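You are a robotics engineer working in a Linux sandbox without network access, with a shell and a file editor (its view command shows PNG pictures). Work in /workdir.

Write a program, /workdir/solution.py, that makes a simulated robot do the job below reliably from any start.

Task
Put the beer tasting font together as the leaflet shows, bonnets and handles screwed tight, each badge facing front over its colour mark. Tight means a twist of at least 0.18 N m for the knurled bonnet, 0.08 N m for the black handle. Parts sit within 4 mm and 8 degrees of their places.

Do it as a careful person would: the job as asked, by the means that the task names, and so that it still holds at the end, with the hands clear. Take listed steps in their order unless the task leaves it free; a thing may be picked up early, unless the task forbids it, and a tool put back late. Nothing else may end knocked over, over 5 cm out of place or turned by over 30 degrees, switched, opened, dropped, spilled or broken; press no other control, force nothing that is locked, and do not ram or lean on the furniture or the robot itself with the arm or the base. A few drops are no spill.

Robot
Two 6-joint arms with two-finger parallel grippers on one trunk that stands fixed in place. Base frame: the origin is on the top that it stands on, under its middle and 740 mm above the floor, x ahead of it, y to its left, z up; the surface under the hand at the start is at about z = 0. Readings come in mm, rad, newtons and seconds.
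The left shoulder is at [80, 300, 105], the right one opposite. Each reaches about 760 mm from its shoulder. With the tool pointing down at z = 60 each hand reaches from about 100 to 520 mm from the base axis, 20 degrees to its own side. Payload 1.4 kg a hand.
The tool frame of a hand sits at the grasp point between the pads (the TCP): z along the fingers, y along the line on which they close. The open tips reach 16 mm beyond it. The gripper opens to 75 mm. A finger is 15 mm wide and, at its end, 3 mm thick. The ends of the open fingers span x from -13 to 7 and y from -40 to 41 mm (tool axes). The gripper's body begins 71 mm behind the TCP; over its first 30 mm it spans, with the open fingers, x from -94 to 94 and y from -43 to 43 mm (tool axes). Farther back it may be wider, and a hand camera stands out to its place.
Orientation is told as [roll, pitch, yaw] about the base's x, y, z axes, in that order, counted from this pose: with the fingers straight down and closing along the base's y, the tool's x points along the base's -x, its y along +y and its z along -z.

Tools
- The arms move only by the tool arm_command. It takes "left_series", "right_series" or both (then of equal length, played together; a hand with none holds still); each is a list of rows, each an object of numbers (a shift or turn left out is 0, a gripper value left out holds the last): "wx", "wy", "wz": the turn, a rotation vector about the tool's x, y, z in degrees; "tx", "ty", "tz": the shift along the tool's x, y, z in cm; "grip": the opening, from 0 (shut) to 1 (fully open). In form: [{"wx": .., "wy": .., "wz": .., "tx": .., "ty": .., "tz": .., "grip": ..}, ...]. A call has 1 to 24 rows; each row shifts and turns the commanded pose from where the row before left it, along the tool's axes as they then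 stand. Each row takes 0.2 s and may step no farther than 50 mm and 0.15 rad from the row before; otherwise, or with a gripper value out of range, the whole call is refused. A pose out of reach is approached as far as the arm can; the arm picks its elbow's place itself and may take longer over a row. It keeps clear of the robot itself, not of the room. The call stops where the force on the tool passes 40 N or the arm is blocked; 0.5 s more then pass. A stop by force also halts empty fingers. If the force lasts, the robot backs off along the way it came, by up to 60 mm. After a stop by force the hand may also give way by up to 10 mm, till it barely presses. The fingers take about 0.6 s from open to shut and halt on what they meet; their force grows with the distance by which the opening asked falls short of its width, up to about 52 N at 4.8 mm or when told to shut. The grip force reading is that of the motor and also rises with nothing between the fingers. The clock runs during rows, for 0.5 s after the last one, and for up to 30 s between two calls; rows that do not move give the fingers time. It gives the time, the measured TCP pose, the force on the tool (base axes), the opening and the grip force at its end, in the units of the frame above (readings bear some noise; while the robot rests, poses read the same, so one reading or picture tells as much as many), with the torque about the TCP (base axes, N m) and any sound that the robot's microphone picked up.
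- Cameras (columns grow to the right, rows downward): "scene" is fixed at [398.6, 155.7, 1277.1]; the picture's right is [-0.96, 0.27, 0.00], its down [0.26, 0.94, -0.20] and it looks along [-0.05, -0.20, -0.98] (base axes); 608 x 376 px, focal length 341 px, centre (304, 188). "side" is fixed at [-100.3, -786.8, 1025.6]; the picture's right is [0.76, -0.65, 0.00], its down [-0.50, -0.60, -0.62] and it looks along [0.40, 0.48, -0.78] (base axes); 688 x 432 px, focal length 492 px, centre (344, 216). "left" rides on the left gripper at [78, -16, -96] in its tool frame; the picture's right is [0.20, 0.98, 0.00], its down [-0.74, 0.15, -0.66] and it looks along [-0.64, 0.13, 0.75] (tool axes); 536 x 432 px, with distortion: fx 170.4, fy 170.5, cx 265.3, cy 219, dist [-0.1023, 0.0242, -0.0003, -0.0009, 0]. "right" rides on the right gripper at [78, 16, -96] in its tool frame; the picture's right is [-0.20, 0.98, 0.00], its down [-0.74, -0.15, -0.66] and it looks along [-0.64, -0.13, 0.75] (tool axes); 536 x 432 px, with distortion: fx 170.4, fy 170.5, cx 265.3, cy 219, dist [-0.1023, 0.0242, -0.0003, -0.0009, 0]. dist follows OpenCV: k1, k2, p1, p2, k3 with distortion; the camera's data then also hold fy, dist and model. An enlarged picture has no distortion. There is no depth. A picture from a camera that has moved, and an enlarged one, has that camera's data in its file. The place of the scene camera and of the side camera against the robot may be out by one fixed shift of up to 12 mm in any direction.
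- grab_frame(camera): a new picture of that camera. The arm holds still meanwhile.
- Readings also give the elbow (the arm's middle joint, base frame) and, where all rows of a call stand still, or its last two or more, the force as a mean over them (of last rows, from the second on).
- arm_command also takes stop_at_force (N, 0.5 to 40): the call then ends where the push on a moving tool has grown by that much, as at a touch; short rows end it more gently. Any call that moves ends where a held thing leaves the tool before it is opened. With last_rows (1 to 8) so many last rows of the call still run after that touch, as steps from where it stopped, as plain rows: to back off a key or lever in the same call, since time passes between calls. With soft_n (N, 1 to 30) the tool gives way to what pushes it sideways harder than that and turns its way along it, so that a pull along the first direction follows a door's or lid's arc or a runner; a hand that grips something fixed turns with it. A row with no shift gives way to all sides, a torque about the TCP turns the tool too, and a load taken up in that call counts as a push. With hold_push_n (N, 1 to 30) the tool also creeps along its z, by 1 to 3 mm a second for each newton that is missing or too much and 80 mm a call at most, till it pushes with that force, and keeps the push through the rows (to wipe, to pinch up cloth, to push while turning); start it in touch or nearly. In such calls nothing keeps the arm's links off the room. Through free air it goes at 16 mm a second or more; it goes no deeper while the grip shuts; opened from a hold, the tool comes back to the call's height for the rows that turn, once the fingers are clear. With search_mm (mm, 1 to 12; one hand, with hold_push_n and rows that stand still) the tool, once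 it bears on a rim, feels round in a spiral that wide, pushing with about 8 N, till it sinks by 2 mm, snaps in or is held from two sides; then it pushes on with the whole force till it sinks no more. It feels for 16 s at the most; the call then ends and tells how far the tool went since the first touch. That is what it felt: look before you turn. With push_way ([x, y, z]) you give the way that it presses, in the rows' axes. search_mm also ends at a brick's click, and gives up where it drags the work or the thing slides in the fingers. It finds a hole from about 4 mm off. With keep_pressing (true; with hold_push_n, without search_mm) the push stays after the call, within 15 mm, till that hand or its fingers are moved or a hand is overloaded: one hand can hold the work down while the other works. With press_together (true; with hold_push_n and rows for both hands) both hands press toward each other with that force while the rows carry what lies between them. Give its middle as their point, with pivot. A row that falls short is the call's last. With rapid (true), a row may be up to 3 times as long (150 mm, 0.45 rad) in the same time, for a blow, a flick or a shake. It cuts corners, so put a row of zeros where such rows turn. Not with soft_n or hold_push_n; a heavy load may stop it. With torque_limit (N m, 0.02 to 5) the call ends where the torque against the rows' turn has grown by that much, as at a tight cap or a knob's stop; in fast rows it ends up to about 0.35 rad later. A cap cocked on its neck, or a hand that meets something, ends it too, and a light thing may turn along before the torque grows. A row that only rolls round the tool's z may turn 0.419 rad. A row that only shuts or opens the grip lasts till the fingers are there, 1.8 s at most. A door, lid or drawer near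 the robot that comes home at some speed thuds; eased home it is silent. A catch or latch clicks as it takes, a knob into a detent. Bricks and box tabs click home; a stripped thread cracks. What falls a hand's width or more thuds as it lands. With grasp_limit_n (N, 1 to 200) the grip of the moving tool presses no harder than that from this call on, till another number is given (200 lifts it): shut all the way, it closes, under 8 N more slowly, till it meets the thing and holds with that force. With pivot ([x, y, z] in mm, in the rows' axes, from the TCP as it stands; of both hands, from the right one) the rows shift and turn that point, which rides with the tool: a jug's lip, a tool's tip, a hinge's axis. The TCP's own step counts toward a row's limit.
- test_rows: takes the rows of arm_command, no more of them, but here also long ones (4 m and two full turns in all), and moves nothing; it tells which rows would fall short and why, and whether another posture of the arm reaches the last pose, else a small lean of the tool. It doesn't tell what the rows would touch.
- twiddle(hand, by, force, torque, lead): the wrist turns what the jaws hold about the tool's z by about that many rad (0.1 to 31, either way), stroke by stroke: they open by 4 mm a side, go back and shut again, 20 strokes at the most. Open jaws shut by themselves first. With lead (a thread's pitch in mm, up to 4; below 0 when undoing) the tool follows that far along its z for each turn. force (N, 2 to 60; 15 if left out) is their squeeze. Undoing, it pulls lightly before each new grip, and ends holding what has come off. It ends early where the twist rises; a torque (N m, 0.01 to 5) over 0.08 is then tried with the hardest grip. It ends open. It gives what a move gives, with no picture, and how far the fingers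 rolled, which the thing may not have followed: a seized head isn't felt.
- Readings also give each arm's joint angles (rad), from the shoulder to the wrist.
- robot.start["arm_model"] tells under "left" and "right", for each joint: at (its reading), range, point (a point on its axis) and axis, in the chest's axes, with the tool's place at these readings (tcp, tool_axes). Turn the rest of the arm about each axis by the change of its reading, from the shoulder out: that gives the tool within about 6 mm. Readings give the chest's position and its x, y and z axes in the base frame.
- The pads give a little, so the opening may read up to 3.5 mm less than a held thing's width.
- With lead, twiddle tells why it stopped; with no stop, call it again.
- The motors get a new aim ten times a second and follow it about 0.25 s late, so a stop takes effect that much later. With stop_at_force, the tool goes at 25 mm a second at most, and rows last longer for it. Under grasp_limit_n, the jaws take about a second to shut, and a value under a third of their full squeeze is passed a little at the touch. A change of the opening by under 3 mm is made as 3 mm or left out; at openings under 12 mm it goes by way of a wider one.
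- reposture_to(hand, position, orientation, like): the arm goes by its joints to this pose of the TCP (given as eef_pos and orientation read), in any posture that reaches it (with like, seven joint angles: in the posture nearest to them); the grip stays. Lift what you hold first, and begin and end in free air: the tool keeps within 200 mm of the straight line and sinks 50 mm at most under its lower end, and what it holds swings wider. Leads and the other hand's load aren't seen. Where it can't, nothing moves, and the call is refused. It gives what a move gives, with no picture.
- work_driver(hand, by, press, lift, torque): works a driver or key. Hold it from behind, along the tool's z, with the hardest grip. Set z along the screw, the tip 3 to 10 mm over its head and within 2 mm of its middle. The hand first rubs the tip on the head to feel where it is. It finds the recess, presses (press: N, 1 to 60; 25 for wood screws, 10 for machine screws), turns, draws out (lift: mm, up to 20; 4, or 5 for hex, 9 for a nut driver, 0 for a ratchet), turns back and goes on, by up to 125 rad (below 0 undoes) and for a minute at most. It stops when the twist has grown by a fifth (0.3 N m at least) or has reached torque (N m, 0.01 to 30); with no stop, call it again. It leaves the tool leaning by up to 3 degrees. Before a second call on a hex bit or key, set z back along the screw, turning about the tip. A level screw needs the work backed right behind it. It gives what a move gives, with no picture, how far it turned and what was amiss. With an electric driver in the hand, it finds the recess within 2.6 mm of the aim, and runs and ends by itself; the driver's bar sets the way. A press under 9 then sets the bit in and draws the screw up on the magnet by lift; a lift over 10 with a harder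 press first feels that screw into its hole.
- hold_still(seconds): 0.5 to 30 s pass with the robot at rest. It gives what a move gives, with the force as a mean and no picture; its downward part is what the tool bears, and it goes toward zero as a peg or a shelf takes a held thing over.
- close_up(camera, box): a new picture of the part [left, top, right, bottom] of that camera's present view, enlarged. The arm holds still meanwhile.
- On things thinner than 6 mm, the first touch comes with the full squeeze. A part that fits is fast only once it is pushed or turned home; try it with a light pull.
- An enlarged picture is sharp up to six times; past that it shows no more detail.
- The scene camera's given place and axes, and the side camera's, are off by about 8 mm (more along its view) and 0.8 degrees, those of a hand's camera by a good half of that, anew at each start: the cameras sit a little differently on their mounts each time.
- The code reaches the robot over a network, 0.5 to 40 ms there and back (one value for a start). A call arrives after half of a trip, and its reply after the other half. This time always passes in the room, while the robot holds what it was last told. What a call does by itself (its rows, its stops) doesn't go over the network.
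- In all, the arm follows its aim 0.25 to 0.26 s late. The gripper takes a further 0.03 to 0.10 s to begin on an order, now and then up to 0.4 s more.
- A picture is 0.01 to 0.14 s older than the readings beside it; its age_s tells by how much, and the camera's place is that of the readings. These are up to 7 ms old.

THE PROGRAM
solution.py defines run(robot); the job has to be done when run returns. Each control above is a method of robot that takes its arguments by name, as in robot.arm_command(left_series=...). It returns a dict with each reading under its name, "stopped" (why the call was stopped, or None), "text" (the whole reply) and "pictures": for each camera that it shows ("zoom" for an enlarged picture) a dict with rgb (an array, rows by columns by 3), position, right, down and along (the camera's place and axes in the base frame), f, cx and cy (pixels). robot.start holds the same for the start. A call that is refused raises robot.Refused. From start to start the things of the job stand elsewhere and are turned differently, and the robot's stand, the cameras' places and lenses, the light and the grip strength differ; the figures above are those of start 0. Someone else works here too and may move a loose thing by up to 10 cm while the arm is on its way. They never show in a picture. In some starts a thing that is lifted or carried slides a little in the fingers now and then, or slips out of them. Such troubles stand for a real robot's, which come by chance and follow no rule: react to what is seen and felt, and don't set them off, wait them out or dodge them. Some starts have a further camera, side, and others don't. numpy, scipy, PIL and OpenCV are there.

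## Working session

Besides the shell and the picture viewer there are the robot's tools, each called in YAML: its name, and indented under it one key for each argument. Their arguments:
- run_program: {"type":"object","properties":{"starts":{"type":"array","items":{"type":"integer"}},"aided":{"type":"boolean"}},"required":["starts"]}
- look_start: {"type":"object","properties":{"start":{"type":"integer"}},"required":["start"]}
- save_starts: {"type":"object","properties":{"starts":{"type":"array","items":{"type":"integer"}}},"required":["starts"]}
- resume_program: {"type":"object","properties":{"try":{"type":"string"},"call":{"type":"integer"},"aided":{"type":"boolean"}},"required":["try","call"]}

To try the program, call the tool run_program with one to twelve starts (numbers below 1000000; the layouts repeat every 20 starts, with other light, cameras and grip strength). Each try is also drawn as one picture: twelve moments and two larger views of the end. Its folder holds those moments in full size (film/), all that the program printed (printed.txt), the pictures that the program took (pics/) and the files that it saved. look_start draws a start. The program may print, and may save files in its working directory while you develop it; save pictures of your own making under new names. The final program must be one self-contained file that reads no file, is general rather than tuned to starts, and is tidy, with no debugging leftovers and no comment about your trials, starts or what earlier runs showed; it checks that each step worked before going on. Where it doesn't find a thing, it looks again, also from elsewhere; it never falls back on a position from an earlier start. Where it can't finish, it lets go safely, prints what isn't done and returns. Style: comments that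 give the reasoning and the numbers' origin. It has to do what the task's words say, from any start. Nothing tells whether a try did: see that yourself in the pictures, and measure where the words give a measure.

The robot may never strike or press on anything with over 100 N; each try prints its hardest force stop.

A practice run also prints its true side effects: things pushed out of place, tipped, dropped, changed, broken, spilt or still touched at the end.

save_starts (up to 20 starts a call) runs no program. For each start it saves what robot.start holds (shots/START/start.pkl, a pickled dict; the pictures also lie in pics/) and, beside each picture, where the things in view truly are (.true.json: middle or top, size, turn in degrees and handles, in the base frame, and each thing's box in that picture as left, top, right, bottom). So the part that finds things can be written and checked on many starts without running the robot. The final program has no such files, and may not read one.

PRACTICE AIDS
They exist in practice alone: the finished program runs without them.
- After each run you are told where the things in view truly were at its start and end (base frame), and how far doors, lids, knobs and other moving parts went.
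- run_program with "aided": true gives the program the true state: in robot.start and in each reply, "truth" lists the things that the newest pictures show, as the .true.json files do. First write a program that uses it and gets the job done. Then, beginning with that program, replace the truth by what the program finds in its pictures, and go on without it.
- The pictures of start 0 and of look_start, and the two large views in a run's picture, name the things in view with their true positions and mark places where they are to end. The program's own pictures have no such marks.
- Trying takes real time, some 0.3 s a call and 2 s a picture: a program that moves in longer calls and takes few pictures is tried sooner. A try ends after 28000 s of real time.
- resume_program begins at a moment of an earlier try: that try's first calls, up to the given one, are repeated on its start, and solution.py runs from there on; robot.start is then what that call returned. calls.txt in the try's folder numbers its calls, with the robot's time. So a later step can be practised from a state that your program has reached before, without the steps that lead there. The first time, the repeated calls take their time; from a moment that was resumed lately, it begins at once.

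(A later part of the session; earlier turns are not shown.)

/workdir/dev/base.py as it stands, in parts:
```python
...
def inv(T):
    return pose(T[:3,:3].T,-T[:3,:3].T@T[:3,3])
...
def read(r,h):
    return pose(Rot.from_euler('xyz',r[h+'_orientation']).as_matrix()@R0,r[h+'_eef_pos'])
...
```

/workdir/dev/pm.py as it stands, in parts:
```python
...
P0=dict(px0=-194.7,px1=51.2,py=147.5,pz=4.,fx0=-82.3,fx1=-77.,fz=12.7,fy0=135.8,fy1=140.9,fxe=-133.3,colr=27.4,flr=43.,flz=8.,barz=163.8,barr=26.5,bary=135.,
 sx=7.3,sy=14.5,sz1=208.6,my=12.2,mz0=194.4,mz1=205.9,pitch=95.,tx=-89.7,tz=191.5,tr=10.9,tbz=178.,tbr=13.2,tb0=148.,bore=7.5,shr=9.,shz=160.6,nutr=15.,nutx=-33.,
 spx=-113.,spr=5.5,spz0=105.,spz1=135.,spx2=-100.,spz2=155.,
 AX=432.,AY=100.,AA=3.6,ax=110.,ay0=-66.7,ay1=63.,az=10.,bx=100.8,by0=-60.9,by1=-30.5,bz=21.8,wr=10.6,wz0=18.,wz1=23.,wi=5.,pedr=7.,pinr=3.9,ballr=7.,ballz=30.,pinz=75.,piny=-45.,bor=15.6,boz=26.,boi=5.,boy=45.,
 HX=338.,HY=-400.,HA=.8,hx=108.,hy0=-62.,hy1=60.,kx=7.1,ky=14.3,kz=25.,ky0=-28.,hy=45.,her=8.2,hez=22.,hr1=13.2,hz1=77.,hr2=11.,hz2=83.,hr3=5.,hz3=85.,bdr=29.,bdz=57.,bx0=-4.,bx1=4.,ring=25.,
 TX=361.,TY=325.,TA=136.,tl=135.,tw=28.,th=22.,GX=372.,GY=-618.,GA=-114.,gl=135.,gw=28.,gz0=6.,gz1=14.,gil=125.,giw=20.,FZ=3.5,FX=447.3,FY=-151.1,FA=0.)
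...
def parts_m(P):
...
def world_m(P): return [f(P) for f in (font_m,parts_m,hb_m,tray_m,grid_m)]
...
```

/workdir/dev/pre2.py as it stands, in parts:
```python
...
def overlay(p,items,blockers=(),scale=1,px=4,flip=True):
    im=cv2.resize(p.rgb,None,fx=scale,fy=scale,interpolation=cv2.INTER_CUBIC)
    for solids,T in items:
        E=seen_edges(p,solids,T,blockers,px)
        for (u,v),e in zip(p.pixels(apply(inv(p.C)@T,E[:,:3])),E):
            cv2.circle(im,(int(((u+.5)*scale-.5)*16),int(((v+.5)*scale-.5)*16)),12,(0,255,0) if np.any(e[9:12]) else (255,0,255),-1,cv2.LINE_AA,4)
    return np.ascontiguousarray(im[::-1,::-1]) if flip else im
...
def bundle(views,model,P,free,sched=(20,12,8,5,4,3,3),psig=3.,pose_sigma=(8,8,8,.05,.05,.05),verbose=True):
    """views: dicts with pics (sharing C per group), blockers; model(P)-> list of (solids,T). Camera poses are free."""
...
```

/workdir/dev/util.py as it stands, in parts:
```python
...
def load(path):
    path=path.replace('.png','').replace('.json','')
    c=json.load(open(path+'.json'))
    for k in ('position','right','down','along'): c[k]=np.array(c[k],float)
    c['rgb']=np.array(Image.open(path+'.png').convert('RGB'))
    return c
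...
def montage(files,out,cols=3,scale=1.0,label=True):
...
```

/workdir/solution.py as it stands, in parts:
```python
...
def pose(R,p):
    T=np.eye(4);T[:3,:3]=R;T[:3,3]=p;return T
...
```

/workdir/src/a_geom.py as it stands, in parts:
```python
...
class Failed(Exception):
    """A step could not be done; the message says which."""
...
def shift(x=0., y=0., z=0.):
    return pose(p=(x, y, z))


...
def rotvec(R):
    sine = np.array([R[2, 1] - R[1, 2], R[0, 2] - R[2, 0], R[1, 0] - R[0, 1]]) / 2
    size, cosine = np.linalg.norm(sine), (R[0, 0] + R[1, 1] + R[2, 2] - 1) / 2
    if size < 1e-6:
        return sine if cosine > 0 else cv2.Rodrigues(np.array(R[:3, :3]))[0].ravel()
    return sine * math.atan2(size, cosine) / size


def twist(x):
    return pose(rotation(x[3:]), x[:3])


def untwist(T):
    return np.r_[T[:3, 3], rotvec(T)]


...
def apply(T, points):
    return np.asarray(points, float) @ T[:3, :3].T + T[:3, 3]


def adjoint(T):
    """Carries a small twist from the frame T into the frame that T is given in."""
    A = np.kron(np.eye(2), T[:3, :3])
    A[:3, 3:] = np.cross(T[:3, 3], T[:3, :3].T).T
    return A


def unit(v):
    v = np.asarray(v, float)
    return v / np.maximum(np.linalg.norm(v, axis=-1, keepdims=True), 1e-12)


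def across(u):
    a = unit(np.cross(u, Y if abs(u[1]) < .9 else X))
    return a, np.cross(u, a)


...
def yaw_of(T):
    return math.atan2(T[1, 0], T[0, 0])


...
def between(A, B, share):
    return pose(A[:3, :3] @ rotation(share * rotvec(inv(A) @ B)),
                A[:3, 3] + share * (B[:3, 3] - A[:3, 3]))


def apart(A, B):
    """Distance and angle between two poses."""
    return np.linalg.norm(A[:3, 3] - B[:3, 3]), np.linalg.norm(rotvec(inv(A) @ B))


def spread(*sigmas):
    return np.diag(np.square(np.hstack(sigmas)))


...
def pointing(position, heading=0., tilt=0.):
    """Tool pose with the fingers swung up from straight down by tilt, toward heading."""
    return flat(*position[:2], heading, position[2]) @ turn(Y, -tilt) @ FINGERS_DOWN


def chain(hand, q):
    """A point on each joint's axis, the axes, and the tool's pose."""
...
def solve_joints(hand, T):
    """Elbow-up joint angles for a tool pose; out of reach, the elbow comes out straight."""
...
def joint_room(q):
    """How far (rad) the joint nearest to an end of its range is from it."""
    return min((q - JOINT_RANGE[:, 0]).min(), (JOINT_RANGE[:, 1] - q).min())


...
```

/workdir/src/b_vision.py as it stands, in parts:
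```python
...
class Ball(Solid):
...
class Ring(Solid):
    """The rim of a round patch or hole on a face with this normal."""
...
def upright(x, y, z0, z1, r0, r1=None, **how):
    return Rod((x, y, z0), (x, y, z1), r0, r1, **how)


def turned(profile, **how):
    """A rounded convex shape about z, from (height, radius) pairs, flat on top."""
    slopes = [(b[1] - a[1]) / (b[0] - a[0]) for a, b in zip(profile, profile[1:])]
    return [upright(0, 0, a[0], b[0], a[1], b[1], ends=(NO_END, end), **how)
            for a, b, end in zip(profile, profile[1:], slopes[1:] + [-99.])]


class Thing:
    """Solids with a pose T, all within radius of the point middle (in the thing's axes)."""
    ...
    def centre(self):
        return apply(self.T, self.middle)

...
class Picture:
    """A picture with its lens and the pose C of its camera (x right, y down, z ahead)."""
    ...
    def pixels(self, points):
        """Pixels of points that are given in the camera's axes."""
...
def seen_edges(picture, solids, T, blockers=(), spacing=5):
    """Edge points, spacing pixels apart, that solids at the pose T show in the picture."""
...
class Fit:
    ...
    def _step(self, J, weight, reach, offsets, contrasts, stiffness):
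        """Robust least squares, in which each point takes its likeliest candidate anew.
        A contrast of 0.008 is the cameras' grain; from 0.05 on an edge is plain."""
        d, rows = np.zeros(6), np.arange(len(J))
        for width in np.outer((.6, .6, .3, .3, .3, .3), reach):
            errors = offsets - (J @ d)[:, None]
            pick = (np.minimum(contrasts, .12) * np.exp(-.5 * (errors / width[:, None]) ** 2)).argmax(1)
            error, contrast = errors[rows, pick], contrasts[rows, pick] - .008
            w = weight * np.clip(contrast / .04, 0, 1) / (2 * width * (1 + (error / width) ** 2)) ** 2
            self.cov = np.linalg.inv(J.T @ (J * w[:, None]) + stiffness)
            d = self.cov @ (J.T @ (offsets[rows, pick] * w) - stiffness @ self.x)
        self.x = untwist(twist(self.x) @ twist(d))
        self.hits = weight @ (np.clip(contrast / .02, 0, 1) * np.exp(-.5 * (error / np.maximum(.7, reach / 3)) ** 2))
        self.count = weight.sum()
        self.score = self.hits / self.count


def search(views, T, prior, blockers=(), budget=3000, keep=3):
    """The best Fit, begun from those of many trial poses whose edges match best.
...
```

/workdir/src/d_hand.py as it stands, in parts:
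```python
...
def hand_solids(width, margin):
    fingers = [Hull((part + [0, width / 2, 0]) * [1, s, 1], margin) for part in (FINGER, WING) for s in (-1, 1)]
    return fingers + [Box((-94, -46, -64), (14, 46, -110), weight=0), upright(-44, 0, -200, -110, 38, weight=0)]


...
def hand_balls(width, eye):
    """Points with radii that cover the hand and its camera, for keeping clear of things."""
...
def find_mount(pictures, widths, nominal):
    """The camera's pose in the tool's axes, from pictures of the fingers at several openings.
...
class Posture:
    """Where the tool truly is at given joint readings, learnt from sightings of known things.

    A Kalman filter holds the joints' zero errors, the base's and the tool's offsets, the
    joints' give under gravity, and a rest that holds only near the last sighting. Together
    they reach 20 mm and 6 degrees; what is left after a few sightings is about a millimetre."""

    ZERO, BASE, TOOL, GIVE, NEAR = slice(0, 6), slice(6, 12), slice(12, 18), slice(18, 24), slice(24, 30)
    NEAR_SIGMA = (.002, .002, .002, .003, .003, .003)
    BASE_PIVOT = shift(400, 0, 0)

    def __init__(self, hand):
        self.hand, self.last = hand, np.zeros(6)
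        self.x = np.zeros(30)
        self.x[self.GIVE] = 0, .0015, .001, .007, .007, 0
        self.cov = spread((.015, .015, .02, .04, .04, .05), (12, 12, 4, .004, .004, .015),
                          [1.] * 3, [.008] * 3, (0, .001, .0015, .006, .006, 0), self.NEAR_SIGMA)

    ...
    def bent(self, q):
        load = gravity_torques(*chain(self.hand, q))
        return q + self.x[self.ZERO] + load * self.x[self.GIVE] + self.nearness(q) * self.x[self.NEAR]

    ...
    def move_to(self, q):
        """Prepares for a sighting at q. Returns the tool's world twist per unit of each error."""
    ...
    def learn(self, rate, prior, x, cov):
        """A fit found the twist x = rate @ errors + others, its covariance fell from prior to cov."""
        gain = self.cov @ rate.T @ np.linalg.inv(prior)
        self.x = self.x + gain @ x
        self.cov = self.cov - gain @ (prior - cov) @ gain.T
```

```bash
cd /workdir; python - <<'EOF'
s=open('/workdir/src/d_hand.py').read()
s=s.replace("NEAR_SIGMA = (.002, .002, .002, .003, .003, .003)","NEAR_SIGMA = (.0015, .0015, .0015, .0025, .0025, .0025)")
s=s.replace("= 0, .0015, .001, .007, .007, 0","= 0, .001, .001, .002, 0, 0").replace("(12, 12, 4, .004, .004, .015)","(15, 15, 8, .02, .02, .015)").replace("(0, .001, .0015, .006, .006, 0)","(0, .001, .0015, .005, .005, 0)").replace("[1.] * 3, [.008] * 3","[1.2] * 3, [.008] * 3")
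s=s.replace("        self.cov = self.cov - gain @ (prior - cov) @ gain.T","        self.cov = self.cov - gain @ (prior - cov) @ gain.T")
open('/workdir/src/d_hand.py','w').write(s)
s=open('/workdir/src/b_vision.py').read()
s=s.replace("w = weight * np.clip(contrast / .04, 0, 1) / (2 * width * (1 + (error / width) ** 2)) ** 2","w = weight * np.clip(contrast / .04, 0, 1) / (4 * width * (1 + (error / width) ** 2)) ** 2")
open('/workdir/src/b_vision.py','w').write(s)
EOF
python dev/t7.py | cut -c1-150
```

```text
runs/008_start0 left 0.53 [0.5  0.35 0.31 0.09 0.08 0.1 ] [-0.01  0.    0.72  1.84 -0.28  2.62] [18.13 -4.6   4.77] 4
runs/008_start0 right 0.6 [0.34 0.38 0.53 0.12 0.12 0.11] [-0.43  0.56  0.04  1.93 -2.81 -1.76] [15.87 -4.6   1.97] 4
runs/008_start20 left 0.42 [0.38 0.38 0.36 0.07 0.07 0.08] [-0.02  0.12  0.86  1.81 -0.32  2.54] [17.44 -3.9   6.17] 5
runs/008_start20 right 0.51 [0.31 0.4  0.49 0.12 0.11 0.11] [-0.38  0.5  -0.05  2.06 -2.77 -2.37] [15.54 -3.85  2.19] 4
runs/008_start40 left 0.47 [0.5  0.5  0.24 0.07 0.08 0.12] [ 0.02 -0.06  0.42  2.03 -0.18  2.84] [18.46 -4.26  2.87] 5
runs/008_start40 right 0.57 [0.3  0.48 0.49 0.12 0.12 0.13] [-0.49  0.55  0.1   1.88 -2.79 -1.78] [15.78 -3.87  2.9 ] 4
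runs/008_start60 left 0.49 [0.4  0.41 0.37 0.09 0.07 0.1 ] [ 0.02  0.09  0.59  1.87 -0.31  2.47] [18.1  -4.75  4.54] 5
runs/008_start60 right 0.57 [0.31 0.34 0.49 0.15 0.13 0.1 ] [-0.45  0.59  0.04  2.01 -2.83 -1.87] [15.49 -4.13  2.08] 3
tray 0.56 [364.36 321.6 ] 136.1 [-0.16  0.08 -0.01] [0.02 0.03 0.  ]
tray 0.54 [360.97 316.07] 136.4 [0.23 0.32 0.61] [ 0.14 -0.08  0.02]
tray 0.54 [360.43 315.16] 136.4 [0.   0.07 0.09] [ 0.03 -0.    0.  ]
tray 0.57 [367.08 322.14] 135.7 [-0.36 -0.21 -0.01] [-0.04  0.08  0.01]
hb 0.5 [ 338.39 -400.06] 1.0 [ 0.01  0.06 -0.08] [ 0.02 -0.01  0.  ]
hb 0.44 [ 340.53 -401.05] 1.0 [0.17 0.04 0.53] [-0.   -0.08 -0.03]
hb 0.42 [ 339.85 -399.77] 1.1 [-0.   -0.07  0.07] [-0.02  0.01 -0.01]
hb 0.42 [ 340.47 -400.92] 0.9 [-0.01  0.21  1.4 ] [-0.07 -0.17 -0.02]
hb 0.34 [ 340.23 -402.26] 0.9 [ 0.3  -0.08  0.19] [-0.03 -0.12  0.01]
grid 0.56 [ 374.99 -615.65] -114.7 [ 0.03 -0.3   1.45] [-0.18 -0.17 -0.  ]
grid 0.63 [ 377.84 -620.65] -114.4 [ 0.21 -0.4   1.14] [-0.16 -0.14  0.02]
grid 0.64 [ 378.22 -619.37] -114.2 [ 0.33 -0.41  1.37] [-0.15 -0.2  -0.02]
grid 0.65 [ 376.12 -620.54] -114.3 [ 0.16 -0.24  1.47] [-0.15 -0.09  0.01]
77
```

```bash
cd /workdir; cat > dev/t8.py <<'EOF'
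exec(open('dev/pre2.py').read());exec(open('dev/pm.py').read())
views,posts=pickle.load(open('dev/views.pkl','rb'));P=dict(P0);t=time.time()
V9=[v for v in views if 'tag' in v];V8=[v for v in views if 'tag' not in v]
def shown(v,S,T): return sum(len(seen_edges(p,S,T,[Thing('',v['hand'],(0,0,0),1e3,p.C@inv(v['M']))])) for p in v['pics'][1:])
for m,keys,tag in ((parts_m,'A',None),(hb_m,'H','hb'),(tray_m,'T','tray'),(grid_m,'G','grid')):
    S,T=m(P);vs=[v for v in V9 if v['tag']==tag] or sorted(V8,key=lambda v:-shown(v,S,T))[:6];VV=[(p,S) for v in vs for p in v['pics']]
    f=search(VV,T,spread(5,5,3,.005,.005,.02));print(keys,f.T[:3,3],rotvec(f.T)/DEG,f.T[:3,2]/DEG,f.score)
    P[keys+'X'],P[keys+'Y'],P[keys+'A']=f.T[0,3],f.T[1,3],yaw_of(f.T)/DEG
    for v in vs:
        for p in v['pics']: p.cache={}
    if tag:
        for v in vs:
            for p in v['pics']: p.C=m(P)[1]@inv(f.T)@p.C
EOF
python dev/t8.py
```

```text
A [433.91  99.15  -1.28] [-0.08  0.05  3.92] [ 0.04  0.09 57.3 ] 0.6244816751113558
H [ 341.43 -400.26   -2.38] [-0.12  0.06  1.04] [ 0.06  0.12 57.3 ] 0.3639737031064652
T [366.68 321.39  -5.34] [ -0.26   0.18 135.31] [-0.13  0.21 57.3 ] 0.5336134513492826
G [ 377.66 -619.12   -1.87] [   0.36   -0.31 -114.29] [-0.4   0.05 57.29] 0.4918848518545642
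```

```bash
cd /workdir; cat >> dev/t8.py <<'EOF'
P['FZ']+=1.5
for v in V8:
    C=shift(0,0,1.5)@v['pics'][0].C
    for p in v['pics']: p.C=C
V=V9+sorted(V8,key=lambda v:-shown(v,*parts_m(P)))[:10]+V8[::5]
V=list({id(v):v for v in V}.values())
for v in V: v['sigma']=(1.5,1.5,1.5,.006,.006,.006)
P=bundle(V,world_m,P,['FZ']+[a+b for a in 'AHTG' for b in 'XYA']+['hx','hy0','hy1','px0','px1','bary','spx','gil','giw'],sched=(20,14,9,6))
free=[k for k in P if k not in('pitch','FX','FY','FA','az','pinz','nutr','nutx','tb0','tbz','bore','ky0','wz0','ring')]
P=bundle(V,world_m,P,free,sched=(9,6,4,3,3),psig=1.5)
print(time.time()-t)
for v in V:
    for p in v['pics']: p.cache={}
pickle.dump((P,V),open('dev/ba4.pkl','wb'))
W=world_m(P);hb=lambda v:[Thing('',v['hand'],(0,0,0),1e3,v['pics'][0].C@inv(v['M']))]
montage([overlay(V[i]['pics'][j],W,hb(V[i])) for i,j in ((0,1),(5,1),(7,0),(10,1),(13,1),(14,1))],'pics/m1.png',3)
EOF
python dev/t8.py
```

```text
A [433.91  99.15  -1.28] [-0.08  0.05  3.92] [ 0.04  0.09 57.3 ] 0.6244816751113558
H [ 341.43 -400.26   -2.38] [-0.12  0.06  1.04] [ 0.06  0.12 57.3 ] 0.3639737031064652
T [366.68 321.39  -5.34] [ -0.26   0.18 135.31] [-0.13  0.21 57.3 ] 0.5336134513492826
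G [ 377.66 -619.12   -1.87] [   0.36   -0.31 -114.29] [-0.4   0.05 57.29] 0.4918848518545642
median px 0.38 FZ=5.30 AX=434.49 AY=99.44 AA=3.86 HX=339.77 HY=-399.63 HA=0.61 TX=364.22(0.5) TY=327.84(0.5) TA=135.99 GX=373.41(0.3) GY=-619.07(0.4) GA=-114.49 hx=109.38 hy0=-64.37 hy1=64.30 px0=-194.03 px1=50.88 bary=132.31 spx=-111.06 gil=125.78 giw=21.00
median px 0.28 px0=-194.38 px1=52.85(0.4) py=148.97 pz=2.53(0.9) fx0=-81.16 fx1=-75.90 fz=11.53(0.9) fy0=136.75 fy1=141.79 fxe=-132.47 colr=27.19 flr=43.42 flz=7.47(0.9) barz=164.11(0.9) barr=26.43 bary=131.99 sx=7.45 sy=14.44 sz1=208.92(0.9) my=12.15 mz0=194.89(0.9) mz1=206.41(0.9) tx=-89.88 tz=191.98(0.9) tr=11.06 tbr=13.47 shr=7.90 shz=160.49(0.9) spx=-111.46 spr=5.98 spz0=106.26(0.9) spz1=135.38(1.3) spx2=-99.97(1.6) spz2=154.98(2.6) AX=433.93 AY=99.01 AA=3.63 ax=109.07 ay0=-64.00(0.3) ay1=64.12(0.4) bx=99.99 by0=-60.05 by1=-29.77 bz=21.07 wr=10.44 wz1=22.95 wi=4.13(0.6) pedr=7.37(0.7) pinr=3.80 ballr=6.11 ballz=29.59(0.4) piny=-44.95 bor=15.65 boz=25.80 boi=4.54(0.4) boy=44.07(0.4) HX=340.27 HY=-401.04 HA=0.68 hx=109.43 hy0=-64.55 hy1=64.32 kx=7.56 ky=14.34 kz=25.80 hy=44.78 her=9.18 hez=25.68 hr1=13.23 hz1=74.47(0.8) hr2=12.06 hz2=81.06 hr3=4.88(1.6) hz3=84.10(0.5) bdr=29.06 bdz=57.08 bx0=-3.37 bx1=3.27 TX=364.29(0.5) TY=325.46(0.6) TA=136.03 tl=134.21(0.5) tw=27.62 th=21.12 GX=374.09(0.4) GY=-618.87(0.6) GA=-114.52 gl=134.75(0.5) gw=27.74 gz0=6.28 gz1=13.67 gil=125.53(0.5) giw=20.27 FZ=5.74(0.9)
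144.60175347328186
```

View /workdir/pics/m1.png

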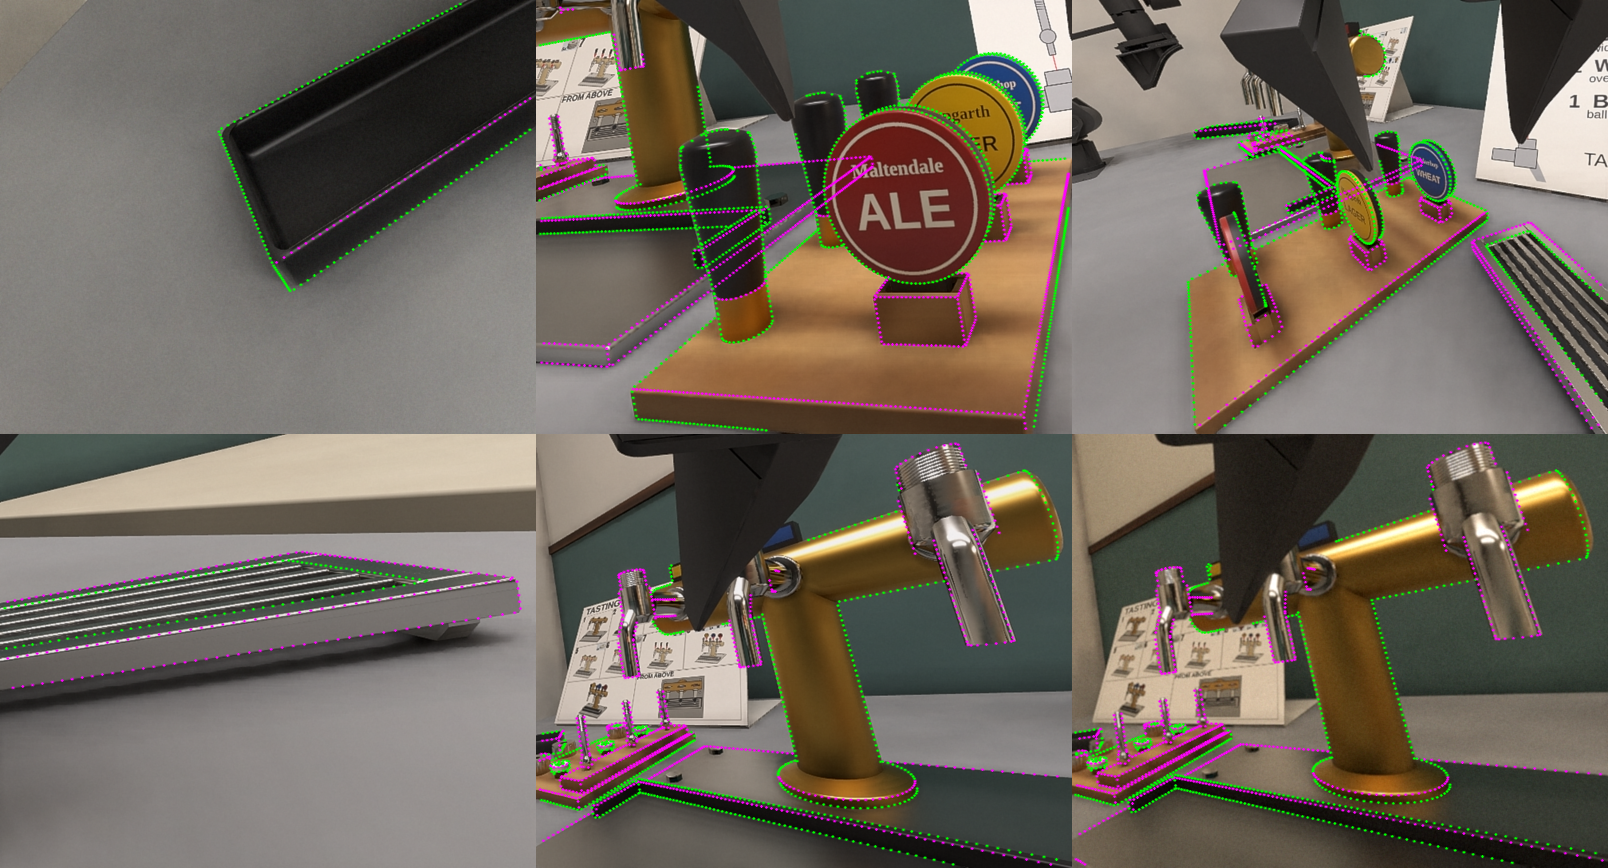

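```bash
cd /workdir; python - <<'EOF'
exec(open('dev/pre2.py').read())
for s in range(20):
    st=pickle.load(open(f'shots/{s}/start.pkl','rb'));print(s,np.round(st['left_eef_pos']),np.round(st['left_orientation'],1),np.round(st['right_eef_pos']),np.round(st['right_orientation'],1),st['right_gripper_width'])
L=pickle.load(open('runs/008_start0/log.pkl','rb'))
for h in SIDE:
    d=np.array([np.r_[c['T'][:3,3]-c['cmd'][:3,3],(solve_joints(h,c['T'])-solve_joints(h,c['cmd']))*1000] for c in L if 'cmd' in c and c['hand']==h]);print(d.mean(0),d.std(0));print(d[:6])
print(st.keys())
EOF
```

```text
0 [398. 296. 121.] [-0.  0.  0.] [ 291. -374.  126.] [ 0.  0. -0.] 75.1
1 [397. 297. 121.] [-0.  0.  0.] [ 292. -375.  126.] [0. 0. 0.] 75.1
2 [396. 297. 121.] [-0.  0.  0.] [ 212. -522.  125.] [-0. -0. -0.] 75.0
3 [398. 296. 108.] [-0.  0.  0.] [ 291. -374.  126.] [ 0.  0. -0.] 75.0
4 [399. 296. 113.] [-0.  0. -0.] [ 290. -374.  127.] [ 0.  0. -0.] 75.0
5 [398. 297. 107.] [-0.  0.  0.] [ 291. -375.  126.] [0. 0. 0.] 75.0
6 [397. 297. 121.] [-0.  0.  0.] [ 289. -374.  127.] [ 0.  0. -0.] 75.1
7 [397. 297. 120.] [-0.  0.  0.] [ 291. -375.  126.] [ 0.  0. -0.] 75.0
8 [398. 297. 117.] [-0.  0.  0.] [ 397. -297.  122.] [ 0.  0. -0.] 75.0
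9 [397. 297. 121.] [-0.  0.  0.] [ 290. -374.  126.] [ 0.  0. -0.] 75.0
10 [397. 297. 120.] [-0.  0.  0.] [ 293. -375.  126.] [ 0.  0. -0.] 75.1
11 [397. 297. 125.] [-0.  0.  0.] [ 396. -297.  128.] [ 0.  0. -0.] 75.1
12 [396. 296. 121.] [-0.  0.  0.] [ 291. -374.  126.] [ 0.  0. -0.] 75.1
13 [397. 297. 117.] [-0.  0.  0.] [ 397. -296.  122.] [0. 0. 0.] 75.0
14 [396. 297. 120.] [-0.  0.  0.] [ 292. -375.  126.] [ 0.  0. -0.] 74.9
15 [397. 296. 117.] [-0.  0.  0.] [ 396. -297.  123.] [0. 0. 0.] 75.1
16 [397. 297. 117.] [-0.  0.  0.] [ 396. -297.  123.] [ 0.  0. -0.] 74.9
17 [397. 297. 122.] [-0.  0.  0.] [ 292. -375.  126.] [ 0.  0. -0.] 75.0
18 [399. 297. 116.] [-0.  0.  0.] [ 398. -299.  130.] [0. 0. 0.] 75.1
19 [397. 296. 123.] [-0.  0. -0.] [ 304. -296.  126.] [0. 0. 0.] 75.0
[-0.04  0.43  0.52 -0.52 -4.36  3.72 -0.78 -2.73 -1.91] [ 1.68  1.48  1.33  6.07  8.08 13.02 10.84  5.35  4.75]
[[ -2.15   0.72   2.49  -3.43 -12.21   1.17   5.43  -3.87  -2.8 ]
 [  1.43  -0.36   0.27   1.69   0.7    2.81  -9.38  -2.59  -4.35]
 [ -0.48  -1.28   3.45  -5.06  -5.64  -5.08   3.64  -4.46  -3.93]
 [ -0.92   0.93   2.93  -1.22  -7.02  -9.8   17.82  -0.34   0.37]
 [  0.85   2.7    1.12   3.93 -10.05   9.14  -3.34  -1.51   6.52]
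 [ -0.63  -0.95   0.98  -3.99   8.38 -14.85  15.7   -3.51  -3.99]]
[ -10.16  -22.57   14.06 -147.38  -25.83  -65.87  140.29  -29.46   25.73] [ 23.97  38.36  19.86 407.98 116.97  99.2  206.29 292.1  288.38]
[[ -1.     0.57   0.16   9.99   1.65  -2.67   5.45   6.46   3.81]
 [ -1.93   0.02   0.04   4.12   1.79  -5.18   9.51  -5.33   2.65]
 [  2.78   0.57   2.18  -5.54  -1.51  -3.41  -8.6    1.54  -5.9 ]
 [  2.39  -1.38  -0.5  -21.88   8.22   1.47  -8.94 -13.24 -14.44]
 [ -0.17  -0.64   0.68   0.69  -6.02   1.12  -3.28   6.5    9.72]
 [ -1.66  -1.02   3.56  -3.61  -2.71 -13.53  18.52  -1.92  -3.28]]
dict_keys(['stopped', 'text', 'clock', 'left_eef_pos', 'left_orientation', 'left_force', 'left_wrist_torque', 'left_gripper_width', 'left_grip_force', 'left_joint angles', 'left_elbow', 'right_eef_pos', 'right_orientation', 'right_force', 'right_wrist_torque', 'right_gripper_width', 'right_grip_force', 'right_joint angles', 'right_elbow', 'chest position', 'chest axes', 'pictures', 'arm_model'])
```

```bash
cd /workdir; python - <<'EOF'
exec(open('dev/pre2.py').read())
L=pickle.load(open('runs/008_start0/log.pkl','rb'))
for h in SIDE:
  for c in L:
    if 'cmd' in c and c['hand']==h and (apart(c['T'],c['cmd'])[0]>5 or apart(c['T'],c['cmd'])[1]>.03): print(h,c['n'],c['cmd'][:3,3],c['T'][:3,3],solve_joints(h,c['cmd']),solve_joints(h,c['T']))
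print([ (c['n'],apart(c['T'],c['cmd'])[0].round(1)) for c in L if 'cmd' in c and c['hand']=='right'])
EOF
cat runs/008_start0/printed.txt | head
```

```text
right 15 [ 193.26 -126.17  133.29] [ 214.5 -288.3  208.1] [ 1.14 -0.71  2.38  0.8   0.4   0.45] [-0.8  -1.16  2.32  1.13 -0.93 -0.57]
right 16 [ 261.63 -254.05  173.26] [ 214.5 -288.3  208.1] [-0.4  -1.03  2.54  0.68 -0.94 -0.52] [-0.8  -1.16  2.32  1.13 -0.93 -0.57]
right 17 [ 226.84 -147.51  138.93] [ 215.3 -178.4  172.2] [ 0.95 -0.56  2.25  0.9   0.42  0.54] [ 0.93 -0.5   2.04  1.26  0.52  0.93]
right 18 [ 299.49 -259.12  259.11] [ 248.  -309.2  289.6] [ 0.2  -0.61  1.9   0.99  0.1   0.21] [ 0.12 -0.62  1.68  1.33  0.3   0.44]
right 19 [ 289.4  -251.11  137.01] [ 236.6 -295.9  171.2] [ 0.22 -0.75  2.42  0.66  0.02  0.02] [ 0.19 -0.86  2.25  1.04  0.25  0.3 ]
right 20 [ 350.58 -303.46  295.43] [ 281.6 -371.3  318.2] [-0.43 -0.47  1.87  0.79 -0.89 -0.45] [-0.82 -0.56  1.73  1.13 -0.87 -0.51]
right 21 [ 320.67 -227.19  235.01] [ 280.9 -296.6  268.2] [ 0.28 -0.11  1.49  1.37  0.01  0.02] [ 0.   -0.24  1.44  1.52  0.01  0.11]
right 22 [210.78 -94.47 172.82] [ 227.6 -129.3  209.4] [ 1.5  -0.66  2.46  0.51  1.09  0.68] [ 1.44 -0.42  2.12  1.23  1.25  1.39]
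[(1, np.float64(1.2)), (2, np.float64(1.9)), (3, np.float64(3.6)), (4, np.float64(2.8)), (5, np.float64(1.0)), (6, np.float64(4.1)), (7, np.float64(2.8)), (8, np.float64(3.3)), (9, np.float64(3.8)), (10, np.float64(1.9)), (11, np.float64(0.5)), (12, np.float64(4.4)), (13, np.float64(2.0)), (14, np.float64(1.0)), (15, np.float64(179.8)), (16, np.float64(67.9)), (17, np.float64(46.8)), (18, np.float64(78.0)), (19, np.float64(77.2)), (20, np.float64(99.4)), (21, np.float64(86.6)), (22, np.float64(53.2))]
22 465
22 157
```

```bash
cd /workdir; cat > src/c_models.py <<'EOF'


# ======================================================================== the things
# Sizes come from fitting these solids to hand-camera pictures from many sides.
# The font's origin is on the table under its column; x points from the taps to the column.

TAP_X, TAP_PITCH, TAP_TOP, SOCKET_TOP = -89.9, 95., 197.7, 214.7
PLATE_TOP, FENCE_X, BOARD_TOP = 8.2, -81.2, 10.
BRIGHT = (1 / 3,) * 3
COLOURS = {'yellow': (0., 1., -1.), 'blue': (-1., 0., 1.), 'red': (1., -1., 0.)}


def font_model():
    solids = [Box((-194.4, -149, 0), (52.9, 149, PLATE_TOP), weight=.5),
              Box((FENCE_X, -141.8, PLATE_TOP), (-75.9, 141.8, 17.3), DARK),
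              upright(0, 0, 22, 169.9, 27.2, look=WARM, ends=(NO_END, NO_END)),
              upright(0, 0, PLATE_TOP, 13.2, 43.4, look=WARM, weight=.5, sides=False),
              Rod((0, -132, 169.9), (0, 132, 169.9), 26.4, look=WARM)]
    solids += [Box((-132.5, s * 136.75, PLATE_TOP), (FENCE_X, s * 141.8, 17.3), DARK) for s in (-1, 1)]
    for y in (TAP_PITCH, 0, -TAP_PITCH):
        solids += [Box((-7.45, y - 14.45, 192), (7.45, y + 14.45, SOCKET_TOP), DARK),
                   Box((-7.75, y - 12.15, 200.6), (-7.45, y + 12.15, 212.1), BRIGHT, face=-X),
                   upright(TAP_X, y, 184, TAP_TOP, 11.05, ends=(NO_END, FLAT_END)),
                   upright(TAP_X, y, 154, 184, 13.5, ends=(NO_END, NO_END)),
                   Rod((TAP_X, y, 166.2), (-33, y, 166.2), 7.9, weight=.5, ends=(NO_END, NO_END)),
                   Rod((-33, y, 166.2), (-15, y, 166.2), 15, weight=0),
                   upright(-111.5, y, 112, 141, 6, weight=.5, ends=(FLAT_END, NO_END)),
                   Rod((-111.5, y, 141), (-100, y, 160.7), 6, weight=.3, ends=(NO_END, NO_END))]
    return Thing('font', solids, (-70, 0, 100), 230)


def parts_board_model():
    solids = [Box((-109.2, -64.2, 0), (109.2, 64.2, BOARD_TOP), WARM), Box((-100, -60, BOARD_TOP), (100, -30, 21.2))]
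    solids += [upright(x, 0, BOARD_TOP, 18, 7.2, look=DARK, weight=.3, ends=(NO_END, NO_END)) for x in (-75, 0, 75)]
    return Thing('parts board', solids, (0, 0, 10), 130)


def handle_board_model():
    solids = [Box((-109.4, -64.4, 0), (109.4, 64.4, BOARD_TOP), WARM)]
    solids += [Box((x - 7.55, -42.35, BOARD_TOP), (x + 7.55, -13.65, 25.8)) for x in (-75, 0, 75)]
    return Thing('handle board', solids, (0, 0, 10), 130)


def part_model(kind, colour=None):
    """A part's origin is the middle of its foot. A badge faces -x; tray and grid lie along x."""
    if kind == 'pin':
        solids = [upright(0, 0, 0, 14, 3.5, ends=(FLAT_END, NO_END)), Ball((0, 0, 20), 7),
                  upright(0, 0, 26, 66, 3.9, ends=(NO_END, FLAT_END))]
    elif kind == 'washer':
        solids = [upright(0, 0, 0, 5, 10.45, look=WHITE), Ring((0, 0, 5), Z, 4.8, (0., 0., -1.), .5)]
    elif kind == 'bonnet':
        solids = [upright(0, 0, 0, 15.9, 15.6), Ring((0, 0, 15.9), Z, 4.8, DARK)]
    elif kind == 'handle':
        solids = [upright(0, 0, 0, 15.7, 9.2, look=WARM)]
        solids += turned([(15.7, 9.2), (64.5, 13.25), (71, 12.05), (74.3, 5)], look=DARK)
    elif kind == 'badge':
        solids = [Rod((-3.4, 0, 47), (3.4, 0, 47), 29, weight=0), Ring((-3.4, 0, 47), -X, 29.05, COLOURS.get(colour, ANY)),
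                  Rod((-3.4, 0, 47), (3.4, 0, 47), 29, look=DARK, weight=.5, ends=(NO_END, FLAT_END), sides=False),
                  Box((-3.5, -11, 0), (3.5, 11, 20), DARK, .5)]
    elif kind == 'tray':
        solids = [Box((-134.5, -27.7, 0), (134.5, 27.7, 21.5), DARK)]
    else:
        solids = [Box((-134.8, -27.8, 6.2), (134.8, 27.8, 13.8)), Box((-125.5, -20.3, 13.8), (125.5, 20.3, 13.81), DARK, face=Z)]
    height, radius = {'pin': (66, 35), 'washer': (5, 12), 'bonnet': (16, 19), 'handle': (75, 40),
                      'badge': (76, 42), 'tray': (22, 140), 'grid': (14, 140)}[kind]
    part = Thing(f'{colour} {kind}' if colour else kind, solids, (0, 0, height / 2), radius)
    part.kind, part.colour, part.height = kind, colour, height
    return part


# Where the parts belong on their boards: kind, y and z. They come in threes, 75 mm apart in x.
STORED = {'parts board': (('pin', -45, BOARD_TOP), ('washer', 0, 18), ('bonnet', 44.5, BOARD_TOP)),
          'handle board': (('handle', 45, BOARD_TOP), ('badge', -28, BOARD_TOP))}
EOF
cat > src/e_arm.py <<'EOF'


# ======================================================================== the arms

class Arm:
    """One arm with its camera. Poses given to it and by it are true poses in the world, which
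    is the base frame as it is tied to the font."""

    def __init__(self, bench, hand):
        self.bench, self.hand, self.posture = bench, hand, Posture(hand)
        self.command = self.reading()
        self.lens = Picture(bench.robot.start['pictures'][hand])
        self.mount = inv(self.reading()) @ self.lens.C
        self.held, self.grip = None, None

    # -------------------------------------------------------------------- readings
    def value(self, name):
        return self.bench.readings[f'{self.hand}_{name}']

    def reading(self):
        R = Rotation.from_euler('xyz', self.value('orientation')).as_matrix()
        return pose(R, self.value('eef_pos')) @ FINGERS_DOWN

    def joints(self):
        return solve_joints(self.hand, self.reading())

    def tool(self):
        return self.posture.tool(self.joints())

    def width(self):
        return max(self.value('gripper_width'), 0.)

    def body(self, margin=2.):
        """The hand, and the arm's links, as things that hide others or are in their way."""
        points = apply(self.posture.base(), chain(self.hand, self.joints())[0])
        points[0, 2] = 0
        links = [Rod(a, b, 42 + margin, weight=0) for a, b in zip(points[:4], points[1:5])]
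        links += [Ball(p, 52 + margin, weight=0) for p in points[1:5]]
        eye = self.mount[:3, 3]
        camera = [Ball(eye + [14, 0, -17], 21, weight=0), Rod(eye + [7, 0, -15], (-13, 0, -122), 8, weight=0)]
        return [Thing('hand', hand_solids(self.width(), margin) + camera, (0, 0, -90), 150, self.tool()),
                Thing('arm', links, points[2], 480, np.eye(4))]

    # -------------------------------------------------------------------- moving
    def send(self, rows, **options):
        """Returns whether all rows ran. Otherwise the command goes on from where the tool is."""
        for k in range(0, len(rows), 24):
            reply = self.bench.robot.arm_command(**{self.hand + '_series': rows[k:k + 24]}, **options)
            self.bench.readings = reply
            if reply['stopped']:
                break
        if self.held:
            self.held.T = self.tool() @ self.grip
        distance, angle = apart(self.command, self.reading())
        if reply['stopped'] or distance > 20 or angle > .1:
            self.command = self.reading()
            return False
        return True

    def follow(self, commands, step=45., opening=None, **options):
        """Straight from command to command, in rows of at most step mm and step / 320 rad."""
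        rows = []
        for goal in commands:
            distance, angle = apart(self.command, goal)
            count = max(1, math.ceil(max(distance, angle * 320) / step))
            for left in range(count, 0, -1):
                ahead = between(self.command, goal, 1 / left)
                x = untwist(inv(self.command) @ ahead) * ([.1] * 3 + [1 / DEG] * 3)
                rows.append(dict(zip(('tx', 'ty', 'tz', 'wx', 'wy', 'wz'), x.tolist())))
                self.command = ahead
        if opening is not None:
            rows[0]['grip'] = min(opening / FULL_WIDTH, 1.)
        return self.send(rows, **options)

    def command_for(self, T):
        return chain(self.hand, self.posture.joints(T))[2]

    def glide(self, *poses, **options):
        return self.follow([self.command_for(T) for T in poses], **options)

    def settle(self, T, within=.5, tries=4):
        """The soft joints stop short of their aim, so what is missing is added to it."""
        goal = self.command_for(T)
        for _ in range(tries):
            distance, angle = apart(goal, self.reading())
            if distance < within and angle < within * DEG:
                break
            self.follow([goal @ inv(self.reading()) @ self.command])
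        return apart(goal, self.reading())[0]

    def open(self, width):
        self.send([{'grip': min(width / FULL_WIDTH, 1.)}])

    def close(self, force):
        self.send([{'grip': 0.}, {}, {}], grasp_limit_n=force)

    # -------------------------------------------------------------------- planning
    def clearances(self, joints, width=None, ignore=(), load=None):
        """Room (mm) that is left at each set of joint readings, beyond a margin that grows
        from nothing at the fingertips to 8 mm. load is a held part with its pose in the hand."""
        balls = hand_balls(self.width() if width is None else width, self.mount[:3, 3])
        balls[:, 3] += np.minimum(.15 * np.hypot(*(balls[:, :3] - PAD_CORNER)[:, ::2].T), 8)
        part, grip = load or (self.held, self.grip)
        if part:
            corners = part_outline(part)
            balls = np.vstack([balls, np.column_stack([apply(grip, corners[:, :3]), corners[:, 3]])])
        base, points, room = self.posture.base(), [], []
        for q in joints:
            links, _, T = chain(self.hand, self.posture.bent(q))
            forearm = links[2] + np.outer((.4, .7, 1), links[3] - links[2])
            points.append(apply(base, np.vstack([apply(T @ twist(self.posture.x[Posture.TOOL]), balls[:, :3]), forearm])))
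            # The robot refuses to bring the camera near the arm's own foot and upper link.
            own = [Rod(links[0] * [1, 1, 0], links[0] + 40 * Z, 100), Rod(links[1], links[2], 95)]
            room.append(min(rod.distance(apply(T, self.mount[None, :3, 3]))[0] for rod in own))
        radii = np.tile(np.r_[balls[:, 3], 55, 55, 55], len(joints))
        points = np.concatenate(points)
        free = points[:, 2] - radii
        for thing in self.bench.obstacles(self):
            near = np.flatnonzero(np.linalg.norm(points - thing.centre(), axis=1) - radii < thing.radius + 25)
            if len(near) and thing is not part and thing not in ignore:
                local = apply(inv(thing.T), points[near])
                free[near] = np.minimum(free[near], np.min([s.distance(local) for s in thing.solids], 0) - radii[near])
        return np.minimum(free.reshape(len(joints), -1).min(1), room).clip(max=25)

    def route(self, goal, width):
        """Joint readings to pass on the way to goal: straight, or by one or two random detours."""
        start = self.joints()
        ends = self.clearances([start, goal], width)

        def free(a, b):
            way = joint_steps(a, b, 20)
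            # Near a tight end the way may be as tight as that end, elsewhere it has 10 mm to spare.
            from_ends = np.abs(way[:, None] - [start, goal]).max(2) * 400
            return (self.clearances(way, width) > (np.minimum(ends, 10) - 1 + .05 * from_ends).min(1).clip(max=10)).all()

        if free(start, goal):
            return [goal]
        random = np.random.default_rng(0)
        lift = np.array([0, -.35, .1, 0, 0, 0])
        reached = {0: [], 1: []}
        for attempt in range(120):
            size = .15 + attempt / 150
            middle = start + (goal - start) * random.choice((0, .5, 1)) + lift * size * 2
            via = (middle + random.normal(0, size, 6) * [.5, .6, .6, .8, .8, .8]).clip(*(JOINT_RANGE + [.08, -.08]).T)
            if self.clearances([via], width)[0] < 15:
                continue
            sides = [side for side, end in enumerate((start, goal)) if free(end, via)]
            if len(sides) == 2:
                return [via, goal]
            for side in sides:
                reached[side].append(via)
                for other in reached[1 - side][-3:]:
                    if free(via, other):
                        return [other, via, goal] if side else [via, other, goal]
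        raise Failed(f'no free way for the {self.hand} arm')

    def travel(self, T, opening=None):
        """To T along a free way. In joint space no point of the way is out of reach."""
        goal = self.posture.joints(T)
        for _ in range(3):
            stops = [self.joints()] + self.route(goal, max(self.width(), opening or 0))
            way = np.vstack([joint_steps(a, b, 40) for a, b in zip(stops, stops[1:])])
            if self.follow([chain(self.hand, q)[2] for q in way], step=49, opening=opening):
                return
        raise Failed(f'the {self.hand} arm is stopped on its way')

    # -------------------------------------------------------------------- seeing
    def pictures(self, *regions, wide=True):
        """The wide picture, and an enlarged one of each region (centre, radius)."""
        C, robot = self.tool() @ self.mount, self.bench.robot
        self.lens.C = C
        shots = [robot.grab_frame(camera=self.hand)['pictures'][self.hand]] if wide else []
        shots += [robot.close_up(camera=self.hand, box=zoom_box(self.lens, *region))['pictures']['zoom'] for region in regions]
        return [Picture(shot, C) for shot in shots]

    def sight(self, thing, pictures, doubt=np.zeros((6, 6)), least=.3, solids=None):
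        """Fits a thing whose own pose is as doubtful as given. If enough of it is found, the
        misfit is shared out between the thing and the arm's errors. Returns whether it was."""
        rate = -adjoint(inv(thing.T)) @ self.posture.move_to(self.joints())
        C = self.tool() @ self.mount
        for picture in pictures:
            picture.C = C
        prior = rate @ self.posture.cov @ rate.T + doubt + spread([.2] * 3, [.001] * 3)
        fit = search([(p, solids or thing.solids) for p in pictures], thing.T, prior, self.bench.blockers(thing))
        self.bench.note(self.hand, thing, pictures, fit)
        if fit.score < least or fit.hits < 25:
            return False
        self.posture.learn(rate, prior, fit.x, fit.cov)
        self.bench.put(thing, thing.T @ twist(doubt @ np.linalg.solve(prior, fit.x)))
        C = thing.T @ inv(fit.T) @ C
        for picture in pictures:
            picture.C = C
        if self.held:
            self.held.T = self.tool() @ self.grip
        return True


def joint_steps(a, b, step):
    """Joint readings from a (left out) to b that move the tool by about step mm each."""
    turn_rate = np.abs([b[0] - a[0], (b - a)[1:4].sum(), b[4] - a[4], b[5] - a[5]])
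    count = max(np.linalg.norm((b - a) * [480, 480, 380, 240, 170, 100]), 320 * np.linalg.norm(turn_rate)) / step
    return np.linspace(a, b, math.ceil(count + 1e-9) + 1)[1:]


def part_outline(part):
    """Points with radii that cover a part."""
    if part.kind in ('tray', 'grid'):
        return np.array([(x, y, z, 0) for x in np.linspace(-135, 135, 19) for y in (-28, 0, 28) for z in (0, part.height)])
    if part.kind == 'badge':
        return np.array([(0, 25 * math.sin(a), 47 + 25 * math.cos(a), 4) for a in np.arange(12) * 30 * DEG] + [(0, 0, 8, 8)])
    r = {'pin': 7, 'washer': 10.5, 'bonnet': 15.6, 'handle': 13}[part.kind]
    return np.array([(r * math.cos(a), r * math.sin(a), z, 0) for a in np.arange(8) * 45 * DEG
                     for z in np.linspace(0, part.height, part.height // 15 + 2)])


def zoom_box(lens, centre, radius):
    """The part of a camera's view that holds a ball; enlarging gains nothing beyond six times."""
    point = apply(inv(lens.C), centre)
    uv = lens.pixels(point + radius * np.vstack([across(unit(point)), -np.array(across(unit(point)))]))
    half = lens.size * np.clip((np.ptp(uv, axis=0) / lens.size).max(), 1 / 6, 1) / 2
    middle = np.clip(lens.pixels(point), half, lens.size - half)
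    return [int(v) for v in np.r_[middle - half, middle + half].round()]
EOF
cat > src/f_bench.py <<'EOF'


# ======================================================================== the bench

class Bench:
    """What is known of the work place."""

    def __init__(self, robot):
        self.robot, self.readings = robot, robot.start
        self.things, self.font = [], None
        self.arms = {hand: Arm(self, hand) for hand in SIDE}
        # The scene camera's pole stands on the base frame's origin.
        self.fixtures = [Thing('pole', [upright(0, 0, 0, 900, 60)], (0, 0, 300), 400, np.eye(4))]

    def other(self, arm):
        return self.arms['left' if arm.hand == 'right' else 'right']

    def obstacles(self, arm):
        return self.things + self.fixtures + self.other(arm).body(margin=35)

    def blockers(self, thing):
        return [t for t in self.things if t is not thing] + [t for arm in self.arms.values() for t in arm.body()]

    def put(self, thing, T):
        """Corrects a thing's pose, and with a board that of the parts on it."""
        for part in self.things:
            if getattr(part, 'board', None) is thing:
                part.T = T @ inv(thing.T) @ part.T
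        thing.T = T

    def note(self, *what):
        pass


def park_pose(hand):
    """Out at the side, where the arm hides nothing from the fixed cameras."""
    return pointing((110, 530 * SIDE[hand], 190), 78 * DEG * SIDE[hand], 25 * DEG)


def calibrate(arm):
    """Draws the hand back, then finds its camera's true place from its fingers, which it sees
    against the bare table between the arms."""
    s = SIDE[arm.hand]
    start = arm.tool()
    arm.glide(pointing((start[0, 3] - 50, start[1, 3] + 25 * s, start[2, 3] + 35), 0, 12 * DEG),
              pointing((220, 300 * s, 175), 0, 15 * DEG), pointing((150, 100 * s, 130), -75 * DEG * s))
    pictures, widths = [], []
    for width in (75, 45, 19, 0):
        arm.open(width)
        pictures += arm.pictures((apply(arm.tool(), (0, 0, -15)), 52), wide=False)
        widths.append(arm.width())
    arm.mount, score = find_mount(pictures, widths, arm.mount)
    arm.travel(park_pose(arm.hand), opening=FULL_WIDTH)
    return score
EOF
cat > dev/e7.py <<'EOF'
def run(robot):
    b=Bench(robot);out={}
    for h in ('right','left'):
        print(calibrate(b.arms[h]),b.arms[h].mount[:3,3],b.readings['stopped'])
    for cam in ('scene','side'):
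        if cam not in robot.start['pictures']: continue
        r=robot.grab_frame(camera=cam);out[cam]=[r['pictures'][cam]];out['truth']=r.get('truth');p=Picture(out[cam][0])
        for y in (330,-130,-560):
            out[cam].append(robot.close_up(camera=cam,box=zoom_box(p,(370,y,30),290))['pictures']['zoom'])
    out['readings']={k:v for k,v in b.readings.items() if k!='pictures'};out['mounts']={h:a.mount for h,a in b.arms.items()}
    import pickle;pickle.dump(out,open('log.pkl','wb'))
EOF
cat src/*.py dev/e7.py > solution.py; python - <<'EOF'
exec(open('dev/pre2.py').read())
for h in SIDE:
    s=SIDE[h]
    for T in (park_pose(h),pointing((347,322*s,160),0,12*DEG),pointing((220, 300 * s, 175), 0, 15 * DEG), pointing((150, 100 * s, 130), -75 * DEG * s),pointing((162,-547,160),0,12*DEG)): print(solve_joints(h,T),joint_room(solve_joints(h,T)))
EOF
```

```text
[ 1.36 -0.34  1.86  1.19 -0.   -0.  ] 0.35037192381341664
[0.07 0.04 1.63 1.26 0.02 0.07] 0.2732722276345654
[ 0.   -0.47  1.97  1.38 -0.    0.  ] 0.15232522183439245
[-1.17 -0.04  1.84  1.34 -0.    0.13] 0.19955811594587103
[-1.44  1.22  0.24  1.65 -0.21 -1.44] -0.2498289921398269
[-1.36 -0.34  1.86  1.19  0.    0.  ] 0.35037192381341664
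[-0.07  0.04  1.63  1.26 -0.02 -0.07] 0.2732722276345654
[ 0.   -0.47  1.97  1.38 -0.    0.  ] 0.15232522183439245
[ 1.17 -0.04  1.84  1.34 -0.   -0.13] 0.19955811594587103
[-1.15 -0.02  1.69  1.39 -0.19 -1.14] 0.1463520056114369
```

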